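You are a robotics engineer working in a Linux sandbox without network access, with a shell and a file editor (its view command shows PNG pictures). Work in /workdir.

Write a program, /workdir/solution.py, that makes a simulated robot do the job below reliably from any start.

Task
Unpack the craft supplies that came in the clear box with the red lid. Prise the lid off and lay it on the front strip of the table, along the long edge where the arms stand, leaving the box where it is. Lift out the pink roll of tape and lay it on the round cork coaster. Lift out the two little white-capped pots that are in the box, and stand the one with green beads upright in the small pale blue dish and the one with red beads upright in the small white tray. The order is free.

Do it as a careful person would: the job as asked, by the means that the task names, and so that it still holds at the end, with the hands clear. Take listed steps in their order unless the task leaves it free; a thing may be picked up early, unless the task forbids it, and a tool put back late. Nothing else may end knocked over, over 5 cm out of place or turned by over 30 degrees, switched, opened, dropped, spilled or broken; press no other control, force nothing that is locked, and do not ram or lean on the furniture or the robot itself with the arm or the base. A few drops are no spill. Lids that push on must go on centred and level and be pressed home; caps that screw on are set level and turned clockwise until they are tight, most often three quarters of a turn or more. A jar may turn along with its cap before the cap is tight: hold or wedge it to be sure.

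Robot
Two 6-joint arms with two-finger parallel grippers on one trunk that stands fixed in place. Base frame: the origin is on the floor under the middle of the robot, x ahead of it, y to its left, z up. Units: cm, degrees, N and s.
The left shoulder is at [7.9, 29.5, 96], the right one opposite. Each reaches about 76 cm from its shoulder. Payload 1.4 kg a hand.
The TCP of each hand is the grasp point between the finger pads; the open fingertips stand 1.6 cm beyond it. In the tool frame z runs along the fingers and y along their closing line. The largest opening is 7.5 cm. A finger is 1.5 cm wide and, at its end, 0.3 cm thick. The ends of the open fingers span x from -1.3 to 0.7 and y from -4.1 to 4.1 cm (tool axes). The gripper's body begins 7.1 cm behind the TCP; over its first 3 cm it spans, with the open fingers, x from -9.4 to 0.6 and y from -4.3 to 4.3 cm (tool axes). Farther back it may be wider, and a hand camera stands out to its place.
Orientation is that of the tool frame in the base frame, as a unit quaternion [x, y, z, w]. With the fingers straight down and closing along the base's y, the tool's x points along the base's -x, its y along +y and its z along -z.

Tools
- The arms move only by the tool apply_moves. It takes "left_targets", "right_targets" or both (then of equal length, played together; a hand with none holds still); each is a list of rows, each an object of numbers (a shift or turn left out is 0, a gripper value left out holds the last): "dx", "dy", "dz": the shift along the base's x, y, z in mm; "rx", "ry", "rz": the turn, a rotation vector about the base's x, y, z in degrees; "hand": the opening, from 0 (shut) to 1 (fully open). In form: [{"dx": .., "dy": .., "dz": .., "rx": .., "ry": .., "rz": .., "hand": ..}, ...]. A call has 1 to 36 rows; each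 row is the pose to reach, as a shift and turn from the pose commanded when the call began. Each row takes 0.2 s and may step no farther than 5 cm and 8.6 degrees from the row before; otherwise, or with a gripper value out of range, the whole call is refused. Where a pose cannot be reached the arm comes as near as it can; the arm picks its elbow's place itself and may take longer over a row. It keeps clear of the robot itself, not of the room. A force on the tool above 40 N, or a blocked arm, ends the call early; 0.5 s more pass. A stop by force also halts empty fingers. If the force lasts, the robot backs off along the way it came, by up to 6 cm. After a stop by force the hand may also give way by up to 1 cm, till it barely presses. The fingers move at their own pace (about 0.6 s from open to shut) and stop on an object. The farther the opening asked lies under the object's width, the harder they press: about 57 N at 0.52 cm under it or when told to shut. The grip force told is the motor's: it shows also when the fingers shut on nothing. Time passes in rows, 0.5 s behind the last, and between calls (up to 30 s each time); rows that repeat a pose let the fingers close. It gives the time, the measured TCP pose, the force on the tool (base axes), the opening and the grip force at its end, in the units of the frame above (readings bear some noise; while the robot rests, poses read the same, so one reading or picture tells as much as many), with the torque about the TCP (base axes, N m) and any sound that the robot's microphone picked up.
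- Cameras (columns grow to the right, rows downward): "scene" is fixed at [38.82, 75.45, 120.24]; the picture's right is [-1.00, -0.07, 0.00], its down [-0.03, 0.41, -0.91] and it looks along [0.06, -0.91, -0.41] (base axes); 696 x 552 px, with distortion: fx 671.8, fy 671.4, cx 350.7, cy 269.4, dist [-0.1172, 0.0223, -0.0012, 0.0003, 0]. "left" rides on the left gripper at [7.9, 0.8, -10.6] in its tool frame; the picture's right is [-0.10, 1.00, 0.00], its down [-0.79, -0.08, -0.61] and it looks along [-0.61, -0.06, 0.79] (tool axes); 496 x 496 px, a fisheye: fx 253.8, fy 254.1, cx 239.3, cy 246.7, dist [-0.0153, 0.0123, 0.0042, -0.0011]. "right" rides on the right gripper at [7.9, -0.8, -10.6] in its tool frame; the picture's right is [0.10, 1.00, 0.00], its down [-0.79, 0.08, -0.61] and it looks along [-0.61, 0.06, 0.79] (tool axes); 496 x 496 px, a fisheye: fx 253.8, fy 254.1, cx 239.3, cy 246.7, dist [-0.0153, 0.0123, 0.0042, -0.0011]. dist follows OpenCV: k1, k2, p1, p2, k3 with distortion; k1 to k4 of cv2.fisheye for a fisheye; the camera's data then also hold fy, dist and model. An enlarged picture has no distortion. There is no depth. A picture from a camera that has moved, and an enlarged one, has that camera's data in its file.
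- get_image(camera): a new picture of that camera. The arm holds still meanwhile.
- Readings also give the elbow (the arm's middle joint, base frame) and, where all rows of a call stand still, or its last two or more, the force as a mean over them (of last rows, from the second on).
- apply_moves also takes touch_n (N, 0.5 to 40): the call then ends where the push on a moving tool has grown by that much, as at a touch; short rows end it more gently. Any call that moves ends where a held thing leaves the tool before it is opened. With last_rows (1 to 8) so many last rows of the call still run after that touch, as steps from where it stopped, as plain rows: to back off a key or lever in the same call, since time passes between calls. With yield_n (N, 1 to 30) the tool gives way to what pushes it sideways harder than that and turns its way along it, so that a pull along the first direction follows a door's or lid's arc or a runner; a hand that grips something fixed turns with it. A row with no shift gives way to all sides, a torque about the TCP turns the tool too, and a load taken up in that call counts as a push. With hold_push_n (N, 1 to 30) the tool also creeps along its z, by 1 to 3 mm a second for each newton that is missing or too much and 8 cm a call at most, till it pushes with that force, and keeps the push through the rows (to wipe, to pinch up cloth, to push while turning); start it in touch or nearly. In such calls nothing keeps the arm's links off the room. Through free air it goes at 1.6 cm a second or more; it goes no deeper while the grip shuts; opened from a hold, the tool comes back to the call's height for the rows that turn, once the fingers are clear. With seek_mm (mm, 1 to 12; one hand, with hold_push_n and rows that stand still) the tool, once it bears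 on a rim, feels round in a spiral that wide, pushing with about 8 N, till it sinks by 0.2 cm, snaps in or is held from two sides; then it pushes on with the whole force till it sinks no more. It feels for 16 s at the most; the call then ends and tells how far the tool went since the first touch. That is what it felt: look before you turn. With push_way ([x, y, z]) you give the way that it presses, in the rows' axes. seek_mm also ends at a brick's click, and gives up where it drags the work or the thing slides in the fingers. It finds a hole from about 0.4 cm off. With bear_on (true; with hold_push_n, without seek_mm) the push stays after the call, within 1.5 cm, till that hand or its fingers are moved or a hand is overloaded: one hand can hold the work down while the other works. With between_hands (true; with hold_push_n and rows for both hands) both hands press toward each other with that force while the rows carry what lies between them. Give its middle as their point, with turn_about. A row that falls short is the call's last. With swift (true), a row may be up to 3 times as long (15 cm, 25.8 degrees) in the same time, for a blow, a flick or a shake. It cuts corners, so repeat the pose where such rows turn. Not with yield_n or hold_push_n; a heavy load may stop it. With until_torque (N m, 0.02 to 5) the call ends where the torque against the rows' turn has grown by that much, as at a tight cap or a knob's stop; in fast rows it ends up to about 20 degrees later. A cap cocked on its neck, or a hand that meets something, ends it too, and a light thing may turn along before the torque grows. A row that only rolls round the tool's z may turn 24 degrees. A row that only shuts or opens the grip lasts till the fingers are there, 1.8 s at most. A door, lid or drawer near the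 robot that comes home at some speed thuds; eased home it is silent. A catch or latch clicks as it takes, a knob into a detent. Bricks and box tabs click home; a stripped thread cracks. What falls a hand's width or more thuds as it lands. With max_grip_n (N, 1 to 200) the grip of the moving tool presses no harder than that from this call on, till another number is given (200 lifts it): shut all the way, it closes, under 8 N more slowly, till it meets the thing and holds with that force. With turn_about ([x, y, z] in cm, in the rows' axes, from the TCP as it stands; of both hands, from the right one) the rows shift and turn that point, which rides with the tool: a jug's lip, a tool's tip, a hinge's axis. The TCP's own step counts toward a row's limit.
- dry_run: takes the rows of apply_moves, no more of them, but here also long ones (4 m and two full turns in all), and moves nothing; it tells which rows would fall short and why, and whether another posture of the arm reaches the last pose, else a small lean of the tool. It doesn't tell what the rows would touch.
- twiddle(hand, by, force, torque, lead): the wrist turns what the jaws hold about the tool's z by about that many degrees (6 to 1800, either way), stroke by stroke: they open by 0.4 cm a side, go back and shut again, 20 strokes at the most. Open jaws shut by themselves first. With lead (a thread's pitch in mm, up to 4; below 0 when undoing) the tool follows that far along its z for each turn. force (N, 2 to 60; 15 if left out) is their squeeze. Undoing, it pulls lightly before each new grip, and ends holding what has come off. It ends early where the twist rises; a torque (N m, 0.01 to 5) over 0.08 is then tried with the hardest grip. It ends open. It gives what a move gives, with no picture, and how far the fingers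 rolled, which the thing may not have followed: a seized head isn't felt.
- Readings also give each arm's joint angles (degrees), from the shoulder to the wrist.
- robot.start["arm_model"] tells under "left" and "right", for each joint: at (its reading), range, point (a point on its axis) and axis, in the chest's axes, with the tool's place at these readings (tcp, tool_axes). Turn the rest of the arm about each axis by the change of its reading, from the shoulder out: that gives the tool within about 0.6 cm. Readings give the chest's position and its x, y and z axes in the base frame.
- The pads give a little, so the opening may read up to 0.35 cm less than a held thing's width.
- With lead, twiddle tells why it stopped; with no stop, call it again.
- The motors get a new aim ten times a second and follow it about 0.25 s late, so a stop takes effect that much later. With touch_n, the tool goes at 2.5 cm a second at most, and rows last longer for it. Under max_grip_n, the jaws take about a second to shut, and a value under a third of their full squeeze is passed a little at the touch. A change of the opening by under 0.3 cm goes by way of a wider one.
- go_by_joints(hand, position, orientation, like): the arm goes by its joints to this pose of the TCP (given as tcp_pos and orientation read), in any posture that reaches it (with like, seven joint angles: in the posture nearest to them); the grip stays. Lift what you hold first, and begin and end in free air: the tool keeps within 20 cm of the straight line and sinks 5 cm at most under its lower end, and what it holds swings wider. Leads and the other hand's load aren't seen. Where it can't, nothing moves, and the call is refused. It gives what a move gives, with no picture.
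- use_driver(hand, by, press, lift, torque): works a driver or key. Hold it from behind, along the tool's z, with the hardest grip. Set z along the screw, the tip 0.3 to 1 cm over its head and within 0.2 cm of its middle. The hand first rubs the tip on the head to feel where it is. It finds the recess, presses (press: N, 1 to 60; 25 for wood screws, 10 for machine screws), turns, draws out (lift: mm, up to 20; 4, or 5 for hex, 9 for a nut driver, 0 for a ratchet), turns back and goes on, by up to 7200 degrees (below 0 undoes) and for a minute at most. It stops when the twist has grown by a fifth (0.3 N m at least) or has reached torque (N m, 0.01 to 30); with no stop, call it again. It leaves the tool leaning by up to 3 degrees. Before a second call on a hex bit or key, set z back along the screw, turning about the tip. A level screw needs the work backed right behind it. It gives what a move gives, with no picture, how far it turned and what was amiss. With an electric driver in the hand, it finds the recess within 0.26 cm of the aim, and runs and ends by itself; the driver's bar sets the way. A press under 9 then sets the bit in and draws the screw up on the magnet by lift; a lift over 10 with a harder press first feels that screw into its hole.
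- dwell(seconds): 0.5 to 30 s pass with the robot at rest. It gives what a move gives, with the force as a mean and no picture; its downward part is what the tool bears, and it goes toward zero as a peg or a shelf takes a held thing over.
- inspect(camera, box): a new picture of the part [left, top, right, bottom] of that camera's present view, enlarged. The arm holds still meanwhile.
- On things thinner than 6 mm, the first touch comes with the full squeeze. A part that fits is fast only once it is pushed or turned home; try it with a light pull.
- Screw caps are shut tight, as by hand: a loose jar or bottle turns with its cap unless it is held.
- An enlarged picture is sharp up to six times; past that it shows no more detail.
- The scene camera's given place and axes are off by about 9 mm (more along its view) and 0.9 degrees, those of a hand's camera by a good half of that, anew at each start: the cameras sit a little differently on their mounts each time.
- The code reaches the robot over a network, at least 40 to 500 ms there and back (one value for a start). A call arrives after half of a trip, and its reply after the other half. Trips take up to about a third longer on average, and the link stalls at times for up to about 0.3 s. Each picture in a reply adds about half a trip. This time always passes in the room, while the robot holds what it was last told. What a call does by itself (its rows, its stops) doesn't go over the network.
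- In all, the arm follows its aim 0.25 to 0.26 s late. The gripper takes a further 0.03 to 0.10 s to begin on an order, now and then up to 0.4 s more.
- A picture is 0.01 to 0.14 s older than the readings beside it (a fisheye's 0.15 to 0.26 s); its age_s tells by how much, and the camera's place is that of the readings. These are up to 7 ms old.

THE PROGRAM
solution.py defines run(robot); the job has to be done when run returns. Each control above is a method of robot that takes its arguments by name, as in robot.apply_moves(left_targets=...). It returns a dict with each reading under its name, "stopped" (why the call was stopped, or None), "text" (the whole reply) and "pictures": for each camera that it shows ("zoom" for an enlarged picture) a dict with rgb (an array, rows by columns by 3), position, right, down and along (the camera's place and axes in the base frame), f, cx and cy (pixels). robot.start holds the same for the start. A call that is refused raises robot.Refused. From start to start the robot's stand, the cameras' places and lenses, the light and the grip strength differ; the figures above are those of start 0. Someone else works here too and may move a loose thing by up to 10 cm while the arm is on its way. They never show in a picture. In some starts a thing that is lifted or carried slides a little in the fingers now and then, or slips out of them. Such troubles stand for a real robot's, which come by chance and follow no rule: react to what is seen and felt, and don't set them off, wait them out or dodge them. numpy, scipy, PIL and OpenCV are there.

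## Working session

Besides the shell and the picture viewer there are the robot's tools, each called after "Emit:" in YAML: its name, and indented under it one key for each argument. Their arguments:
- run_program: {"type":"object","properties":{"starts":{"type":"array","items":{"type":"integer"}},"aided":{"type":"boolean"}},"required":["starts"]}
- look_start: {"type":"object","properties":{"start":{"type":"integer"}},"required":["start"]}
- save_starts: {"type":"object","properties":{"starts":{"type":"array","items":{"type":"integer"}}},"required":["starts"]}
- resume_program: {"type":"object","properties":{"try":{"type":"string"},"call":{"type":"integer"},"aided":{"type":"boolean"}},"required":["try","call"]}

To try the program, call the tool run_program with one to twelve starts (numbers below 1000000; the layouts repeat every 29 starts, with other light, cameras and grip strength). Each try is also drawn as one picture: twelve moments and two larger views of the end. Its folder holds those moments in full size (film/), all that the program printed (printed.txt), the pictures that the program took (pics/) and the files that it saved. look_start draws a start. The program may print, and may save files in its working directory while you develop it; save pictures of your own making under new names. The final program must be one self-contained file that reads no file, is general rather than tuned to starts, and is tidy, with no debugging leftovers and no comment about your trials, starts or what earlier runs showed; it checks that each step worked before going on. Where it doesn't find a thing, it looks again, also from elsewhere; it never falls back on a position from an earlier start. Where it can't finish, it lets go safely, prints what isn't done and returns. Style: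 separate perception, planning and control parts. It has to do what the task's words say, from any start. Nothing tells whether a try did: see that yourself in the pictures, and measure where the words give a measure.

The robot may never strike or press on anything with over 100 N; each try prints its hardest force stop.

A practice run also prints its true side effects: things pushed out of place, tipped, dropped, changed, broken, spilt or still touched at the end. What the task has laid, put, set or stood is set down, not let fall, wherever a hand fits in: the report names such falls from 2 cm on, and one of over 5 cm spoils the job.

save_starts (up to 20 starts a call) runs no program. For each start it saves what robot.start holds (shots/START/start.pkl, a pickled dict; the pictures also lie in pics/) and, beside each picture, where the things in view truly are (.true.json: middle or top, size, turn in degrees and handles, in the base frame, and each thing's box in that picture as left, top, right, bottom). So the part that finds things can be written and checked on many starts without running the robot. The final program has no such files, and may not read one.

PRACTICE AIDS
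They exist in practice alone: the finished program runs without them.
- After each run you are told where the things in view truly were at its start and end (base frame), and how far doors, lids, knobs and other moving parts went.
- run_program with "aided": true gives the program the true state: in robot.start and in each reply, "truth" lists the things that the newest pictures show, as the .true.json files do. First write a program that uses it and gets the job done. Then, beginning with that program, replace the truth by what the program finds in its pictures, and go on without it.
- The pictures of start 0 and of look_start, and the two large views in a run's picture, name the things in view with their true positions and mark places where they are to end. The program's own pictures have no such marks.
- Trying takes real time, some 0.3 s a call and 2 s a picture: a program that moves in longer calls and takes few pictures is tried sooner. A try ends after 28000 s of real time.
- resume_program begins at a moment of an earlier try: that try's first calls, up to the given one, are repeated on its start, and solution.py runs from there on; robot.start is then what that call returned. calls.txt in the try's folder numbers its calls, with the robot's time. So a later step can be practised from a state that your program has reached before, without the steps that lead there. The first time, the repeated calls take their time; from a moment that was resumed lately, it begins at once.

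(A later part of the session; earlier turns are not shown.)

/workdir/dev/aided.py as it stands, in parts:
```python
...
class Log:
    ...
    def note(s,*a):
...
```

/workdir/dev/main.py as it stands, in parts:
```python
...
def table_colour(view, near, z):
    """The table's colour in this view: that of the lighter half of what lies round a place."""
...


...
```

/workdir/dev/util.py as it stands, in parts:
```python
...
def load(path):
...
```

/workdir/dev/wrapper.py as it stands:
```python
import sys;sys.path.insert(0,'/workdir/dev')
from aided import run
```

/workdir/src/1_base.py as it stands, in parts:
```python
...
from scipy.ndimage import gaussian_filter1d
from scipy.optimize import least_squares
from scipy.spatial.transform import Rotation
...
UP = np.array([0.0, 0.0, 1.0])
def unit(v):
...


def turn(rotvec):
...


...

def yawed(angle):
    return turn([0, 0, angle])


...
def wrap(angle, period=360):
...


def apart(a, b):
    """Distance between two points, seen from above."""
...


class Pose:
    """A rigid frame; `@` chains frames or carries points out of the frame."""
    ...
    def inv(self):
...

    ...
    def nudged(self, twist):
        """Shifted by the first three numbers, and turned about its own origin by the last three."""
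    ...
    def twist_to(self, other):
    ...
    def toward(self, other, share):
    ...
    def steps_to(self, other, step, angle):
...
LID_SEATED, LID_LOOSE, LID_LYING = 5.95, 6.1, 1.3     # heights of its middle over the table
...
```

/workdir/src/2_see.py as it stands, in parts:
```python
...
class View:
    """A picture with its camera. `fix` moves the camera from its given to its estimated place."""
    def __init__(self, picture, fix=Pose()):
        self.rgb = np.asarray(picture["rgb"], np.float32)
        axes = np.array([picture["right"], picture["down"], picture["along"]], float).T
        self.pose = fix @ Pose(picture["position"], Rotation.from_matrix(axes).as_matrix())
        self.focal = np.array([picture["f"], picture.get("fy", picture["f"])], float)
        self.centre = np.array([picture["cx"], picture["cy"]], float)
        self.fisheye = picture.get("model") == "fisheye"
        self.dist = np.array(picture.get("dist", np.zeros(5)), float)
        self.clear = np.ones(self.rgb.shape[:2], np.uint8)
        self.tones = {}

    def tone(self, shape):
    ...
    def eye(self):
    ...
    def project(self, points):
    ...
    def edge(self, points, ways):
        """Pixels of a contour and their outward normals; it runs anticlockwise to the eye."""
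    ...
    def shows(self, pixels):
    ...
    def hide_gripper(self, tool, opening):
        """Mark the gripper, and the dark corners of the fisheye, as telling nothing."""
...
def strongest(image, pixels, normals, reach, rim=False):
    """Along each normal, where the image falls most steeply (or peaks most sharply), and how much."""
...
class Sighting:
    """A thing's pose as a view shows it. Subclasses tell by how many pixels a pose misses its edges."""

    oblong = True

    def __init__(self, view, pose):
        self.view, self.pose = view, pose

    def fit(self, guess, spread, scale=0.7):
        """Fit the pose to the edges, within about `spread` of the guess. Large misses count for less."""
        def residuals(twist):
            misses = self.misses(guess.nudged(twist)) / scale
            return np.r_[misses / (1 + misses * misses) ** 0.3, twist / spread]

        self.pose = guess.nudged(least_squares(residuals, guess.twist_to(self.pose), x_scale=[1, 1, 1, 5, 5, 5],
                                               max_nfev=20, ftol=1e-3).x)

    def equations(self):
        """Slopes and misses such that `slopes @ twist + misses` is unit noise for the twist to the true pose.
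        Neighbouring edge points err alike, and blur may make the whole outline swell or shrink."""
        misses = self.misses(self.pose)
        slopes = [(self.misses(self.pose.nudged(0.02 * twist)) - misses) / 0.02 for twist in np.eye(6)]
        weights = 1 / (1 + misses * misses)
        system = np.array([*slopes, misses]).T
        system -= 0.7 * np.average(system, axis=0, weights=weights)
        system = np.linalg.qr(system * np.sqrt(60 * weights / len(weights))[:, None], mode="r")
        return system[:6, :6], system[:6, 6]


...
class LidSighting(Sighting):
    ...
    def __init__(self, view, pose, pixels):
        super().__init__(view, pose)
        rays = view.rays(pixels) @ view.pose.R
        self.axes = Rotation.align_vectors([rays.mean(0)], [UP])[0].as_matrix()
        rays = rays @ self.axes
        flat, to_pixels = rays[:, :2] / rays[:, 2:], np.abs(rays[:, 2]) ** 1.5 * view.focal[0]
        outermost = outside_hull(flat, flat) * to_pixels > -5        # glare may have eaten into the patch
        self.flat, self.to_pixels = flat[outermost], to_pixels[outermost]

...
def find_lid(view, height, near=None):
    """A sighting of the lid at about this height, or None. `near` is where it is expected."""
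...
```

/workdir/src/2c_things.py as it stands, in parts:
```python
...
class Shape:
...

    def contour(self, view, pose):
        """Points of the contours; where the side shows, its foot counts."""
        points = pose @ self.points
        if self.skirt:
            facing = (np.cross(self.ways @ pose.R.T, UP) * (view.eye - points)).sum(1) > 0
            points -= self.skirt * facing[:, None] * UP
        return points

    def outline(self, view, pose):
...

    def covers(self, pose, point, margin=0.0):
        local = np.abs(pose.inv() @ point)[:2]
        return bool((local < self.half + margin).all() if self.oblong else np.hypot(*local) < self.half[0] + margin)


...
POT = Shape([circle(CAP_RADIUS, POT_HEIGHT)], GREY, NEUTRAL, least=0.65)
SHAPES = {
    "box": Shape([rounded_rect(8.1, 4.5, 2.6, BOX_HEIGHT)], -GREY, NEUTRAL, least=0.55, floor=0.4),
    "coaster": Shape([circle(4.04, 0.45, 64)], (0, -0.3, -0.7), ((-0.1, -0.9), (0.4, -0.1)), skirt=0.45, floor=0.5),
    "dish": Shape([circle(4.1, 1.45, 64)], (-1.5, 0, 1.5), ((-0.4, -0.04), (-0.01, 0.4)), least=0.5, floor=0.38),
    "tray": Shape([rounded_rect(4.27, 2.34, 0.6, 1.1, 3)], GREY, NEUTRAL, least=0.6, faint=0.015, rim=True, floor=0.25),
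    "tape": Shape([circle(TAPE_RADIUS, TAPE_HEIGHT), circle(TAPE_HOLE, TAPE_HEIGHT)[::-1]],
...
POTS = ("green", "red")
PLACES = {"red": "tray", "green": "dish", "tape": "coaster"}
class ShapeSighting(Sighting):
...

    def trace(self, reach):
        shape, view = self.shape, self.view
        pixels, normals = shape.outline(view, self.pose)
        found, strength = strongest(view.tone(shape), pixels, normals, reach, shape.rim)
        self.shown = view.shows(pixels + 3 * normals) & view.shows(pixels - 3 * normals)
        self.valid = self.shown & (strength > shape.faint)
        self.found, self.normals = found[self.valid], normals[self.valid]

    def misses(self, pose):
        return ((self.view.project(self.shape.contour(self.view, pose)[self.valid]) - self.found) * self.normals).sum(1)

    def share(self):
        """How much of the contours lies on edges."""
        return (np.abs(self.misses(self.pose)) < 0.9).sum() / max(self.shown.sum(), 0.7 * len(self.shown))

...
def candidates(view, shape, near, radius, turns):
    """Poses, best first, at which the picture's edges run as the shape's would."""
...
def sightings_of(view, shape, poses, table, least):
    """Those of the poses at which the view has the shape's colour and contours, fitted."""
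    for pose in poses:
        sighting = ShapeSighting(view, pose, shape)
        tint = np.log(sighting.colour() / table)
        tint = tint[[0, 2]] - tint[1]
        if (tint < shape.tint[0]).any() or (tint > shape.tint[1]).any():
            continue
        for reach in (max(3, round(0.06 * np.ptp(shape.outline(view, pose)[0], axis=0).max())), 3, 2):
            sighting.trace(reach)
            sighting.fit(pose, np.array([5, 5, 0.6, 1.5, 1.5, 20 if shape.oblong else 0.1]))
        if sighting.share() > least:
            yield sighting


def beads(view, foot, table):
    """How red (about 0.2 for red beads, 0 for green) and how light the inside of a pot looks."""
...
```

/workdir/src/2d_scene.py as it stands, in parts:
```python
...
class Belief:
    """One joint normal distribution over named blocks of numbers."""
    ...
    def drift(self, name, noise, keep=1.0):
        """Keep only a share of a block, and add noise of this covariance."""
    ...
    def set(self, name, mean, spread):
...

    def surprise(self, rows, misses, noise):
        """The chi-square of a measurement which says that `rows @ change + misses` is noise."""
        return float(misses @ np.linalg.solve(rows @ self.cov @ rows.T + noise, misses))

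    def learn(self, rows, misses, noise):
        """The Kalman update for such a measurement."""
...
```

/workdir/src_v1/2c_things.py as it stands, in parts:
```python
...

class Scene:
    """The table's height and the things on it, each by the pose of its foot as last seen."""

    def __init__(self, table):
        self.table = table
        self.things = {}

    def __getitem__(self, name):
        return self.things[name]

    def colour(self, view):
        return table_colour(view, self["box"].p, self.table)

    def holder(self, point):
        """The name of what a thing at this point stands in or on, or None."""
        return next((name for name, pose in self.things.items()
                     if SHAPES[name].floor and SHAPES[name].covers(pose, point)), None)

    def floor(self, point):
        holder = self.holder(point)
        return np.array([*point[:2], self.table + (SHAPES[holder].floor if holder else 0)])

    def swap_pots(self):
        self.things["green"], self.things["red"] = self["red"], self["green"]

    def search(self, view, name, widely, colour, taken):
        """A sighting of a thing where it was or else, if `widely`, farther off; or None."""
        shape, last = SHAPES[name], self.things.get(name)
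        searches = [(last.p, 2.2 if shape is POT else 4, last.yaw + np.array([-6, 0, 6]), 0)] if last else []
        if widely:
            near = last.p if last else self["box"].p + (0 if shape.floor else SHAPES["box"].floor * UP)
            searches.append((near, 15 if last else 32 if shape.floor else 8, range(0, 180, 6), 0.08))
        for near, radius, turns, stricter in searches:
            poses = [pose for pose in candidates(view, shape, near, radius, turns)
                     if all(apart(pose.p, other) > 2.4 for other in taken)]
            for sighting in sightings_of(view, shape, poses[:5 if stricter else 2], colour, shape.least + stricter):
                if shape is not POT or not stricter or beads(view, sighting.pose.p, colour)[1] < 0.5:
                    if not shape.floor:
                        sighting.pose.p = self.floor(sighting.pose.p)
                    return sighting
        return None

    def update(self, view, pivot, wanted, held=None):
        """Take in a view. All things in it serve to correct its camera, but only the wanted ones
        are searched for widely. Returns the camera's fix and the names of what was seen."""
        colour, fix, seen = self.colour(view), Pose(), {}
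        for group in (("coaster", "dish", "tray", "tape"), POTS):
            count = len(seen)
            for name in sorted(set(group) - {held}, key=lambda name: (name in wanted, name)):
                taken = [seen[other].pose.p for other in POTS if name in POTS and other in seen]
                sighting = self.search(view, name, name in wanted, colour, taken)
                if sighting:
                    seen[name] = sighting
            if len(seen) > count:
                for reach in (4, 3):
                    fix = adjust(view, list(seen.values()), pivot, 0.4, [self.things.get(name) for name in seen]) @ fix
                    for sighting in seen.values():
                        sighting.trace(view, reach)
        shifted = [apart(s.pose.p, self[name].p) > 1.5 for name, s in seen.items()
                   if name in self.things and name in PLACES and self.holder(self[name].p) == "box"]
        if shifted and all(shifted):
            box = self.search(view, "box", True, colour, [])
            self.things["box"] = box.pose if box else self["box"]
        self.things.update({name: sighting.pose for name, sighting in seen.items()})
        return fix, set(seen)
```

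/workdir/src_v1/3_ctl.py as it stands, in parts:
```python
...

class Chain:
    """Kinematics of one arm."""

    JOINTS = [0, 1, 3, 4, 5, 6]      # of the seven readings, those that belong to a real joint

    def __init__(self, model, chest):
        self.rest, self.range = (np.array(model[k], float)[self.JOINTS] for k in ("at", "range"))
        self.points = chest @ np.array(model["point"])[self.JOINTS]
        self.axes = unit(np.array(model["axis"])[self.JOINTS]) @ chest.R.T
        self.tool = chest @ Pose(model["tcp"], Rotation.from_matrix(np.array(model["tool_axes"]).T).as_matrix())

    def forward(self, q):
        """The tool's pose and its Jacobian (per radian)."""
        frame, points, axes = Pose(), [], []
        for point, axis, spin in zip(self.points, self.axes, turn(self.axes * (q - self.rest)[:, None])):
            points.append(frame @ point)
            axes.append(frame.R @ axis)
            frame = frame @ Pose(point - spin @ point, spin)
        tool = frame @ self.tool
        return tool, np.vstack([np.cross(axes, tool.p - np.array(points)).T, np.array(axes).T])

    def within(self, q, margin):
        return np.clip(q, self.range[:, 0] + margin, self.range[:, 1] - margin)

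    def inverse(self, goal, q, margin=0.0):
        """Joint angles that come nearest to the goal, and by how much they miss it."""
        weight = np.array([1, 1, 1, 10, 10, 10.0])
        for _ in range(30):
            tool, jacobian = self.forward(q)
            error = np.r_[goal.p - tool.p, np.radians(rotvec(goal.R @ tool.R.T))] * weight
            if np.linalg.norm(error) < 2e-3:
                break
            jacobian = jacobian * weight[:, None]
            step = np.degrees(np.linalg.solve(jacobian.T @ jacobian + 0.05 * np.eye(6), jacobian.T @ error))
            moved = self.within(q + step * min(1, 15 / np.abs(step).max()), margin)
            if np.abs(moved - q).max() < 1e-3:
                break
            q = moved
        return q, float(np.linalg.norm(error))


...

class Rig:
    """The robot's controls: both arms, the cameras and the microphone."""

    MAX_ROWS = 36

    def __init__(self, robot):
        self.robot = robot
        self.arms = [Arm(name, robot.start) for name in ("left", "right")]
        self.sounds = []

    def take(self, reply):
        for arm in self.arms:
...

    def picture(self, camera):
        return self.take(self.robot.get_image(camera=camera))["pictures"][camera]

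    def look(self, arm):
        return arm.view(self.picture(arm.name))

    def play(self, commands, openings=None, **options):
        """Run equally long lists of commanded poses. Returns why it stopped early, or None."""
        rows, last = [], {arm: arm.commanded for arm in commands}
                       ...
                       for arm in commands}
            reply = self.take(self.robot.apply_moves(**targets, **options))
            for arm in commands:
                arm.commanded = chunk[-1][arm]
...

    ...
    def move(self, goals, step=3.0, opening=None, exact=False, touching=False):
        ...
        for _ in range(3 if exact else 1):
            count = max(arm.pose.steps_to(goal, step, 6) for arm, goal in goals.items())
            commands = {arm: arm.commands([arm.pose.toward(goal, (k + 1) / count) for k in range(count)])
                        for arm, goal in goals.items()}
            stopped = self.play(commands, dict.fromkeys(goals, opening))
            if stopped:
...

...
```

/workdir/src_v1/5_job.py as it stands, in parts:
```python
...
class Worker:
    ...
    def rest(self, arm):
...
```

```bash
cd /workdir && cat > dev/ed.py <<'EOF'
def sub(path,old,new,count=1):
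    path='/workdir/src/'+path;s=open(path).read();assert old in s,(path,old[:70]);open(path,'w').write(s.replace(old,new,count))
def cut(path,start,end,new):
    path='/workdir/src/'+path;s=open(path).read();i=s.index(start);j=s.index(end,i) if end else len(s);open(path,'w').write(s[:i]+new+s[j:])
EOF
cat > /tmp/e1.py <<'EOF'
import sys;sys.path.insert(0,'/workdir/dev')
from ed import *
sub('1_base.py','from scipy.optimize import least_squares','from scipy.optimize import least_squares, lsq_linear')
cut('2c_things.py','    def trace(self, reach):','    def share(self):','''    def trace(self, reach):
        """Find the edges within so many pixels of the contours."""
        shape, view = self.shape, self.view
        points = shape.contour(view, self.pose)
        pixels, normals = view.edge(points, shape.ways @ self.pose.R.T)
        found, strength = strongest(view.tone(shape), pixels, normals, reach, shape.rim)
        self.shown = view.shows(pixels + 3 * normals) & view.shows(pixels - 3 * normals)
        valid = self.shown & (strength > shape.faint)
        self.points, self.found, self.normals = self.pose.inv() @ points[valid], found[valid], normals[valid]

    def misses(self, pose):
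        return ((self.view.project(pose @ self.points) - self.found) * self.normals).sum(1)

''')
cut('2c_things.py','    def contour(self, view, pose):','    def covers(','''    def contour(self, view, pose):
        """Points of the contours; where the side shows, its foot counts."""
        points = pose @ self.points
        facing = (np.cross(self.ways @ pose.R.T, UP) * (view.eye - points)).sum(1) > 0
        return points - self.skirt * facing[:, None] * UP

''')
sub('2c_things.py','np.ptp(shape.outline(view, pose)[0], axis=0).max()','np.ptp(view.project(pose @ shape.points), axis=0).max()')
sub('2_see.py','''    oblong = True

    def __init__(self, view, pose):
        self.view, self.pose = view, pose
''','''    def __init__(self, view, pose, oblong=True):
        self.view, self.pose, self.oblong = view, pose, oblong
        self.level = 0.0             # the height over the table at which the thing must be
        self.wobble = np.array([0.04, 0.04, 0.06, 0.5, 0.5, 0.5 if oblong else 100])     # how it may differ from that
''')
sub('2c_things.py','''        super().__init__(view, pose)
        self.shape, self.oblong = shape, shape.oblong''','''        super().__init__(view, pose, shape.oblong)
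        self.shape = shape''')
sub('2d_scene.py','''    def surprise(''','''    def copy(self, source, name):
        rows = np.eye(len(self.mean))
        rows[self.slots[name]] = self.rows(source)
        self.mean, self.cov = rows @ self.mean, rows @ self.cov @ rows.T

    def surprise(''')
open('/workdir/src/2d_scene.py','a').write('''

class Scene:
    """The table's height and the things on it. Each view corrects both them and the arm that took it."""

    BLOCKS = {"table": 1, "lid": 3, **dict.fromkeys(SHAPES, 3)}      # of the belief: x, y and yaw of each thing
    ANYWHERE = np.array([20, 20, 60.0])
    UNLIKELY = 22.0                  # a chi-square

    def __init__(self, belief, lid):
        self.belief, self.levels = belief, {}
        belief.set("table", lid.p[2] - LID_SEATED, [1.5])
        self.put("lid", lid, LID_SEATED, [2, 2, 5])
        self.put("box", lid, 0.0, [2, 2, 5])

    def __contains__(self, name):
        return name in self.levels

    def __getitem__(self, name):
        """The pose of a thing's foot, or of the lid's middle."""
        x, y, yaw = self.belief[name]
        return Pose([x, y, self.table + self.levels[name]], yawed(wrap(yaw, 180)))

    @property
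    def table(self):
        return self.belief["table"][0]

    def put(self, name, pose, level, spread):
        self.belief.set(name, [*pose.p[:2], pose.yaw], spread)
        self.levels[name] = level

    def colour(self, view):
        return table_colour(view, self["box"].p, self.table)

    def holder(self, point):
        """The name of what a thing at this point stands in or on, or None."""
        return next((name for name, shape in SHAPES.items()
                     if shape.floor and name in self and shape.covers(self[name], point)), None)

    def level(self, point):
        holder = self.holder(point)
        return SHAPES[holder].floor if holder else 0.0

    def floor(self, point):
        return np.array([*point[:2], self.table + self.level(point)])

    def swap_pots(self):
        green, red = (self.belief.slots[pot] for pot in POTS)
        self.belief.slots.update(green=red, red=green)
        self.levels.update(green=self.levels["red"], red=self.levels["green"])

    def measurement(self, arm, name, sighting, anywhere=False):
        """What a sighting says of the belief; with `anywhere`, only through the thing's height and lean."""
        seen = sighting.pose
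        last = seen if anywhere else self[name]
        expected = Pose([*last.p[:2], self.table + sighting.level],
                        yawed(seen.yaw + wrap(last.yaw - seen.yaw, 180) * sighting.oblong))
        thing, lever = np.zeros((6, len(self.belief.mean))), np.eye(6)
        thing[[0, 1, 5, 2]] = np.vstack([self.belief.rows(name), self.belief.rows("table")])
        lever[:3, 3:] = np.radians(np.cross(expected.p - arm.pose.p, np.eye(3)))
        wobble = sighting.wobble.copy()
        wobble[[0, 1, 5]] += anywhere * self.ANYWHERE
        slopes, misses = sighting.equations()
        return (slopes @ (thing - lever @ arm.error_rows()), misses + slopes @ seen.twist_to(expected),
                np.eye(6) + (slopes * wobble ** 2) @ slopes.T)

    def surprise(self, arm, name, sighting, anywhere=False):
        return self.belief.surprise(*self.measurement(arm, name, sighting, anywhere)) if anywhere or name in self else np.inf

    def absorb(self, arm, view, sightings):
        """Take in the sightings of one view, the least surprising first.
        A thing that is far from where it was has been moved, or is new."""
        pending = dict(sightings)
        while pending:
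            surprise, name = min((self.surprise(arm, name, sighting), name) for name, sighting in pending.items())
            sighting, before = pending.pop(name), arm.pose
            note("chi", name, surprise, self.surprise(arm, name, sighting, True))
            if surprise > self.UNLIKELY:
                self.put(name, sighting.pose, sighting.level, self.ANYWHERE)
            self.levels[name] = sighting.level
            self.belief.learn(*self.measurement(arm, name, sighting))
            for rider in (view, *sightings.values()):
                rider.pose = arm.pose @ before.inv() @ rider.pose

    def see_lid(self, arm, view, loose):
        """Look for the lid, on the box or on the table. Returns whether it was seen."""
        last = self["lid"]
        lid = (find_lid(view, last.p[2], last)
               or find_lid(view, self.table + (LID_LYING if self.lid_on_box else LID_SEATED)))
        if lid is None:
            return False
        if lid.pose.p[2] < self.table + (LID_LYING + LID_SEATED) / 2:
            lid.level, lid.wobble[2:5] = LID_LYING, (0.3, 4, 4)
        elif loose:
            lid.level, lid.wobble[2:5] = LID_LOOSE, (0.15, 1, 1)
        else:
            lid.level = LID_SEATED
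        self.absorb(arm, view, {"lid": lid})
        if self.lid_on_box:
            self.belief.copy("lid", "box")
        return True

    @property
    def lid_on_box(self):
        return self.levels["lid"] > (LID_LYING + LID_SEATED) / 2

    def search(self, arm, view, name, widely, taken=()):
        """A sighting of a thing where it was or else, if `widely`, farther off; or None."""
        shape, colour, searches = SHAPES[name], self.colour(view), []
        if name in self:
            last = self[name]
            searches.append((last.p, 2.2 if shape is POT else 4, last.yaw + np.array([-6, 0, 6]), False))
            searches += [(last.p, 15, range(0, 180, 6), True)] * widely
        elif widely:
            box = self["box"].p
            searches.append((box, 32, range(0, 180, 6), True) if shape.floor else (self.floor(box), 8, [0], True))
        for near, radius, turns, wide in searches:
            poses = [pose for pose in candidates(view, shape, near, radius, turns)
                     if all(apart(pose.p, other) > 2.4 for other in taken)]
            for sighting in sightings_of(view, shape, poses[:5 if wide else 2], colour, shape.least + 0.08 * wide):
                foot = sighting.foot(near[2])
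                sighting.level = 0.0 if shape.floor else self.level(foot)
                if shape is POT and wide and beads(view, foot, colour)[1] > 0.5:
                    continue
                if self.surprise(arm, name, sighting, anywhere=True) < self.UNLIKELY:
                    return sighting
                note("implausible", name, self.surprise(arm, name, sighting, True), sighting.pose.p)
        return None

    def update(self, arm, view, wanted, held=None):
        """Take in a view. All things in it serve to correct the arm, but only the wanted ones
        are searched for widely. Returns the names of what was seen."""
        packed = {name: self[name].p for name in PLACES if name in self and self.holder(self[name].p) == "box"}
        for name in packed:
            self.belief.drift(name, 0.08 ** 2 * np.eye(3))
        seen = set()
        for group in (("coaster", "dish", "tray", "tape"), POTS):
            sightings = {}
            for name in sorted(set(group) - {held}, key=lambda name: (name in wanted, name)):
                taken = [other.pose.p for other in sightings.values() if name in POTS]
                sighting = self.search(arm, view, name, name in wanted, taken)
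                if sighting:
                    sightings[name] = sighting
            self.absorb(arm, view, sightings)
            seen |= set(sightings)
        shifts = [apart(self[name].p, packed[name]) for name in seen & set(packed)]
        box = self.search(arm, view, "box", True) if shifts and min(shifts) > 1.2 else None
        if box:
            self.put("box", box.pose, 0.0, [0.5, 0.5, 3])
        return seen
''')

cut('3_ctl.py','class Chain:','class Rig:','''class Chain:
    """Kinematics of one arm."""

    JOINTS = [0, 1, 3, 4, 5, 6]      # of the seven readings, those that belong to a real joint
    WEIGHTS = np.repeat([1.0, 0.05], 3)      # where a pose is out of reach, the tool leans rather than falls short

    def __init__(self, model, chest):
        self.rest, self.range = (np.array(model[key], float)[self.JOINTS].T for key in ("at", "range"))
        self.points = chest @ np.array(model["point"])[self.JOINTS]
        self.axes = unit(np.array(model["axis"])[self.JOINTS]) @ chest.R.T
        self.tool = chest @ Pose(model["tcp"], frame_of(model["tool_axes"]))

    def forward(self, q):
        """The tool's pose, and its twist for a degree of each joint."""
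        frame, points, axes = Pose(), [], []
        for point, axis, spin in zip(self.points, self.axes, turn(self.axes * (q - self.rest)[:, None])):
            points.append(frame @ point)
            axes.append(frame.R @ axis)
            frame = frame @ Pose(point - spin @ point, spin)
        tool = frame @ self.tool
        return tool, np.hstack([np.radians(np.cross(axes, tool.p - np.array(points))), axes]).T

    def inverse(self, goal, q, limits=None):
        """Joint angles within the limits that come nearest to the goal, and by how much they miss it."""
        low, high = self.range if limits is None else limits
        q = np.clip(q, low, high)
        for _ in range(30):
            tool, jacobian = self.forward(q)
            error = tool.twist_to(goal) * self.WEIGHTS
            system = np.vstack([jacobian * self.WEIGHTS[:, None], 0.003 * np.eye(6)])
            bounds = np.maximum(low - q, -15), np.minimum(high - q, 15)
            step = lsq_linear(system, np.r_[error, np.zeros(6)], bounds, "bvls").x
            q = q + step
            if np.abs(step).max() < 0.02:
                break
        return q, float(np.linalg.norm(error))


class Arm:
    """One arm: where it truly is, and what must be commanded to get it somewhere.

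    The readings err by the zeros of the joints and the place of the arm's foot, which stay, and by
    some play at the tool, which changes with the posture. The cameras keep the belief in them up to date.
    """

    BLOCKS = {"zeros": (1.0, 1.2, 1.8, 2.5, 2.2, 2.2), "foot": (3, 3, 3), "play": (0.25, 0.25, 0.25, 0.7, 0.7, 0.7)}
    DEAD_BAND = np.array([0.2, 0.62, 0.4, 0.3, 0.4, 0.25])     # lag of each joint by friction
    STIFFNESS = np.array([1.31, 1.31, 1.31, 0.175, 0.52, 0.175])       # N m per degree
    MARGINS = np.array([1.5, 1.5, 15, 1.5, 1.5, 1.5])          # from the joints' stops; the elbow stays bent
    RESERVE = np.array([4, 4, 10, 5, 3, 4])                    # what a plan keeps on top of these

    def __init__(self, name, reply, belief):
        self.name, self.side, self.belief = name, 1 if name == "left" else -1, belief
        self.chain = Chain(reply["arm_model"][name], Pose(reply["chest position"], frame_of(reply["chest axes"])))
        self.mount = Pose()          # the true camera from the given one, in the tool frame
        self.sag = np.zeros(6)       # the joints' steady lag, learnt on the way
        self.lead = np.zeros(6)      # the way in which each joint was last driven
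        self.read(reply)
        self.commanded = self.last_look = self.reading
        for block, spread in self.BLOCKS.items():
            belief.set((name, block), 0, spread)
        belief.learn(self.error_rows()[:3], np.zeros(3), 0.7 ** 2 * np.eye(3))   # the TCP's place is read fairly well

    def read(self, reply):
        self.reading = Pose(reply[self.name + "_tcp_pos"],
                            Rotation.from_quat(reply[self.name + "_orientation"]).as_matrix())
        self.opening = reply[self.name + "_opening"]
        self.q = self.chain.inverse(self.reading, np.array(reply[self.name + "_joint angles"])[Chain.JOINTS])[0]

    @property
    def errors(self):
        """The believed error of the joints, and the twist of the tool beyond that."""
        zeros, foot, play = (self.belief[self.name, block] for block in self.BLOCKS)
        return zeros, play + np.r_[foot, 0, 0, 0]

    def error_rows(self):
        """How the true tool twists with the belief's numbers."""
        zeros, foot, play = (self.belief.rows((self.name, block)) for block in self.BLOCKS)
        return self.chain.forward(self.q + self.errors[0])[1] @ zeros + np.eye(6, 3) @ foot + play

    @property
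    def pose(self):
        zeros, twist = self.errors
        return self.chain.forward(self.q + zeros)[0].nudged(twist)

    @property
    def shoulder(self):
        return self.chain.points[0]

    def view(self, picture):
        """The view of a picture just taken. The farther the arm has come since the last, the more its play has changed."""
        keep = 0.97 * np.exp(-np.linalg.norm(self.last_look.twist_to(self.reading) / np.repeat([40, 80], 3)))
        self.belief.drift((self.name, "play"), (1 - keep ** 2) * np.diag(self.BLOCKS["play"]) ** 2, keep)
        self.last_look = self.reading
        view = View(picture, self.pose @ self.mount @ self.reading.inv())
        view.hide_gripper(self.pose, self.opening)
        return view

    def joints_for(self, pose, q, reserve=0.0):
        """The joint readings at which the tool truly comes nearest to a pose, and its miss there."""
        zeros, twist = self.errors
        margins = self.MARGINS + reserve * self.RESERVE
        q, miss = self.chain.inverse(pose.nudged(-twist), q + zeros, self.chain.range + zeros + [margins, -margins])
        return q - zeros, miss

    def reaches(self, *poses, reserve=1.0):
        q = self.chain.rest
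        for pose in poses:
            q, miss = self.joints_for(pose, q, reserve)
            if miss > 0.02:
                return False
        return True

    def commands(self, path, loads=None):
        """Poses to command for a path, leading each joint by its friction, sag and load.

        A load is a force and the point of the tool at which it is to be exerted.
        """
        q, slack, out = self.q, self.q, []
        for k, pose in enumerate(path):
            q = self.joints_for(pose, q)[0]
            slack = np.clip(slack, q - 0.15, q + 0.15)
            self.lead = (q - slack) / 0.15
            aim = q + self.sag + self.DEAD_BAND * self.lead
            if loads is not None:
                force, point = loads[k]
                wrench = np.r_[np.degrees(force), np.cross(pose.R @ point, force)] / 100
                aim = aim + self.chain.forward(q)[1].T @ wrench / self.STIFFNESS
            out.append(self.chain.forward(np.clip(aim, *(self.chain.range + [[0.3], [-0.3]])))[0])
        return out

    def learn_sag(self):
        """After a move through free air: what of the joints' lag is not friction."""
        lag = self.chain.inverse(self.commanded, self.q)[0] - self.q
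        self.sag = np.where(np.abs(self.lead) > 0.99,
                            0.4 * self.sag + 0.6 * (lag - self.DEAD_BAND * self.lead),
                            np.clip(self.sag, lag - 1.2 * self.DEAD_BAND, lag + 1.2 * self.DEAD_BAND))


''')
sub('1_base.py','def yawed(angle):','''def frame_of(axes):
    """The rotation matrix nearest to three given axes."""
    return Rotation.from_matrix(np.array(axes, float).T).as_matrix()


def yawed(angle):''')
sub('2_see.py','''        axes = np.array([picture["right"], picture["down"], picture["along"]], float).T
        self.pose = fix @ Pose(picture["position"], Rotation.from_matrix(axes).as_matrix())''','''        self.pose = fix @ Pose(picture["position"], frame_of([picture[axis] for axis in ("right", "down", "along")]))''')
sub('3_ctl.py','''    def __init__(self, robot):
        self.robot = robot
        self.arms = [Arm(name, robot.start) for name in ("left", "right")]
        self.sounds = []
''','''    def __init__(self, robot):
        self.robot, self.sounds, self.swaying = robot, [], False
        blocks = {(name, block): len(spread) for name in SIDES for block, spread in Arm.BLOCKS.items()}
        self.belief = Belief({**blocks, **Scene.BLOCKS})
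        self.arms = [Arm(name, robot.start, self.belief) for name in SIDES]
''')
sub('3_ctl.py','class Chain:','''SIDES = ("left", "right")


class Chain:''')
sub('3_ctl.py','''    def picture(self, camera):
''','''    def picture(self, camera):
        """A picture, once the arms have come to rest."""
        if self.swaying:
            self.take(self.robot.dwell(seconds=1.0))
            self.swaying = False
''')
sub('3_ctl.py','''            reply = self.take(self.robot.apply_moves(**targets, **options))
''','''            reply, self.swaying = self.take(self.robot.apply_moves(**targets, **options)), True
''')
sub('3_ctl.py','''            count = max(arm.pose.steps_to(goal, step, 6) for arm, goal in goals.items())
            commands = {arm: arm.commands([arm.pose.toward(goal, (k + 1) / count) for k in range(count)])
                        for arm, goal in goals.items()}
''','''            starts = {arm: arm.pose for arm in goals}
            count = max(starts[arm].steps_to(goal, step, 6) for arm, goal in goals.items())
            pace = np.minimum(1, np.minimum(np.arange(1, count + 4), np.arange(count + 3, 0, -1)) / 3)
            shares = np.cumsum(pace) / pace.sum()            # gently off, and gently to rest
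            commands = {arm: arm.commands([starts[arm].toward(goal, share) for share in shares])
                        for arm, goal in goals.items()}
''')
EOF
python /tmp/e1.py && sh dev/build.sh && grep -n "things\|\.correct(\|self\.lid\b" src/4_plan.py src/5_job.py | wc -l
```

```text
29
```

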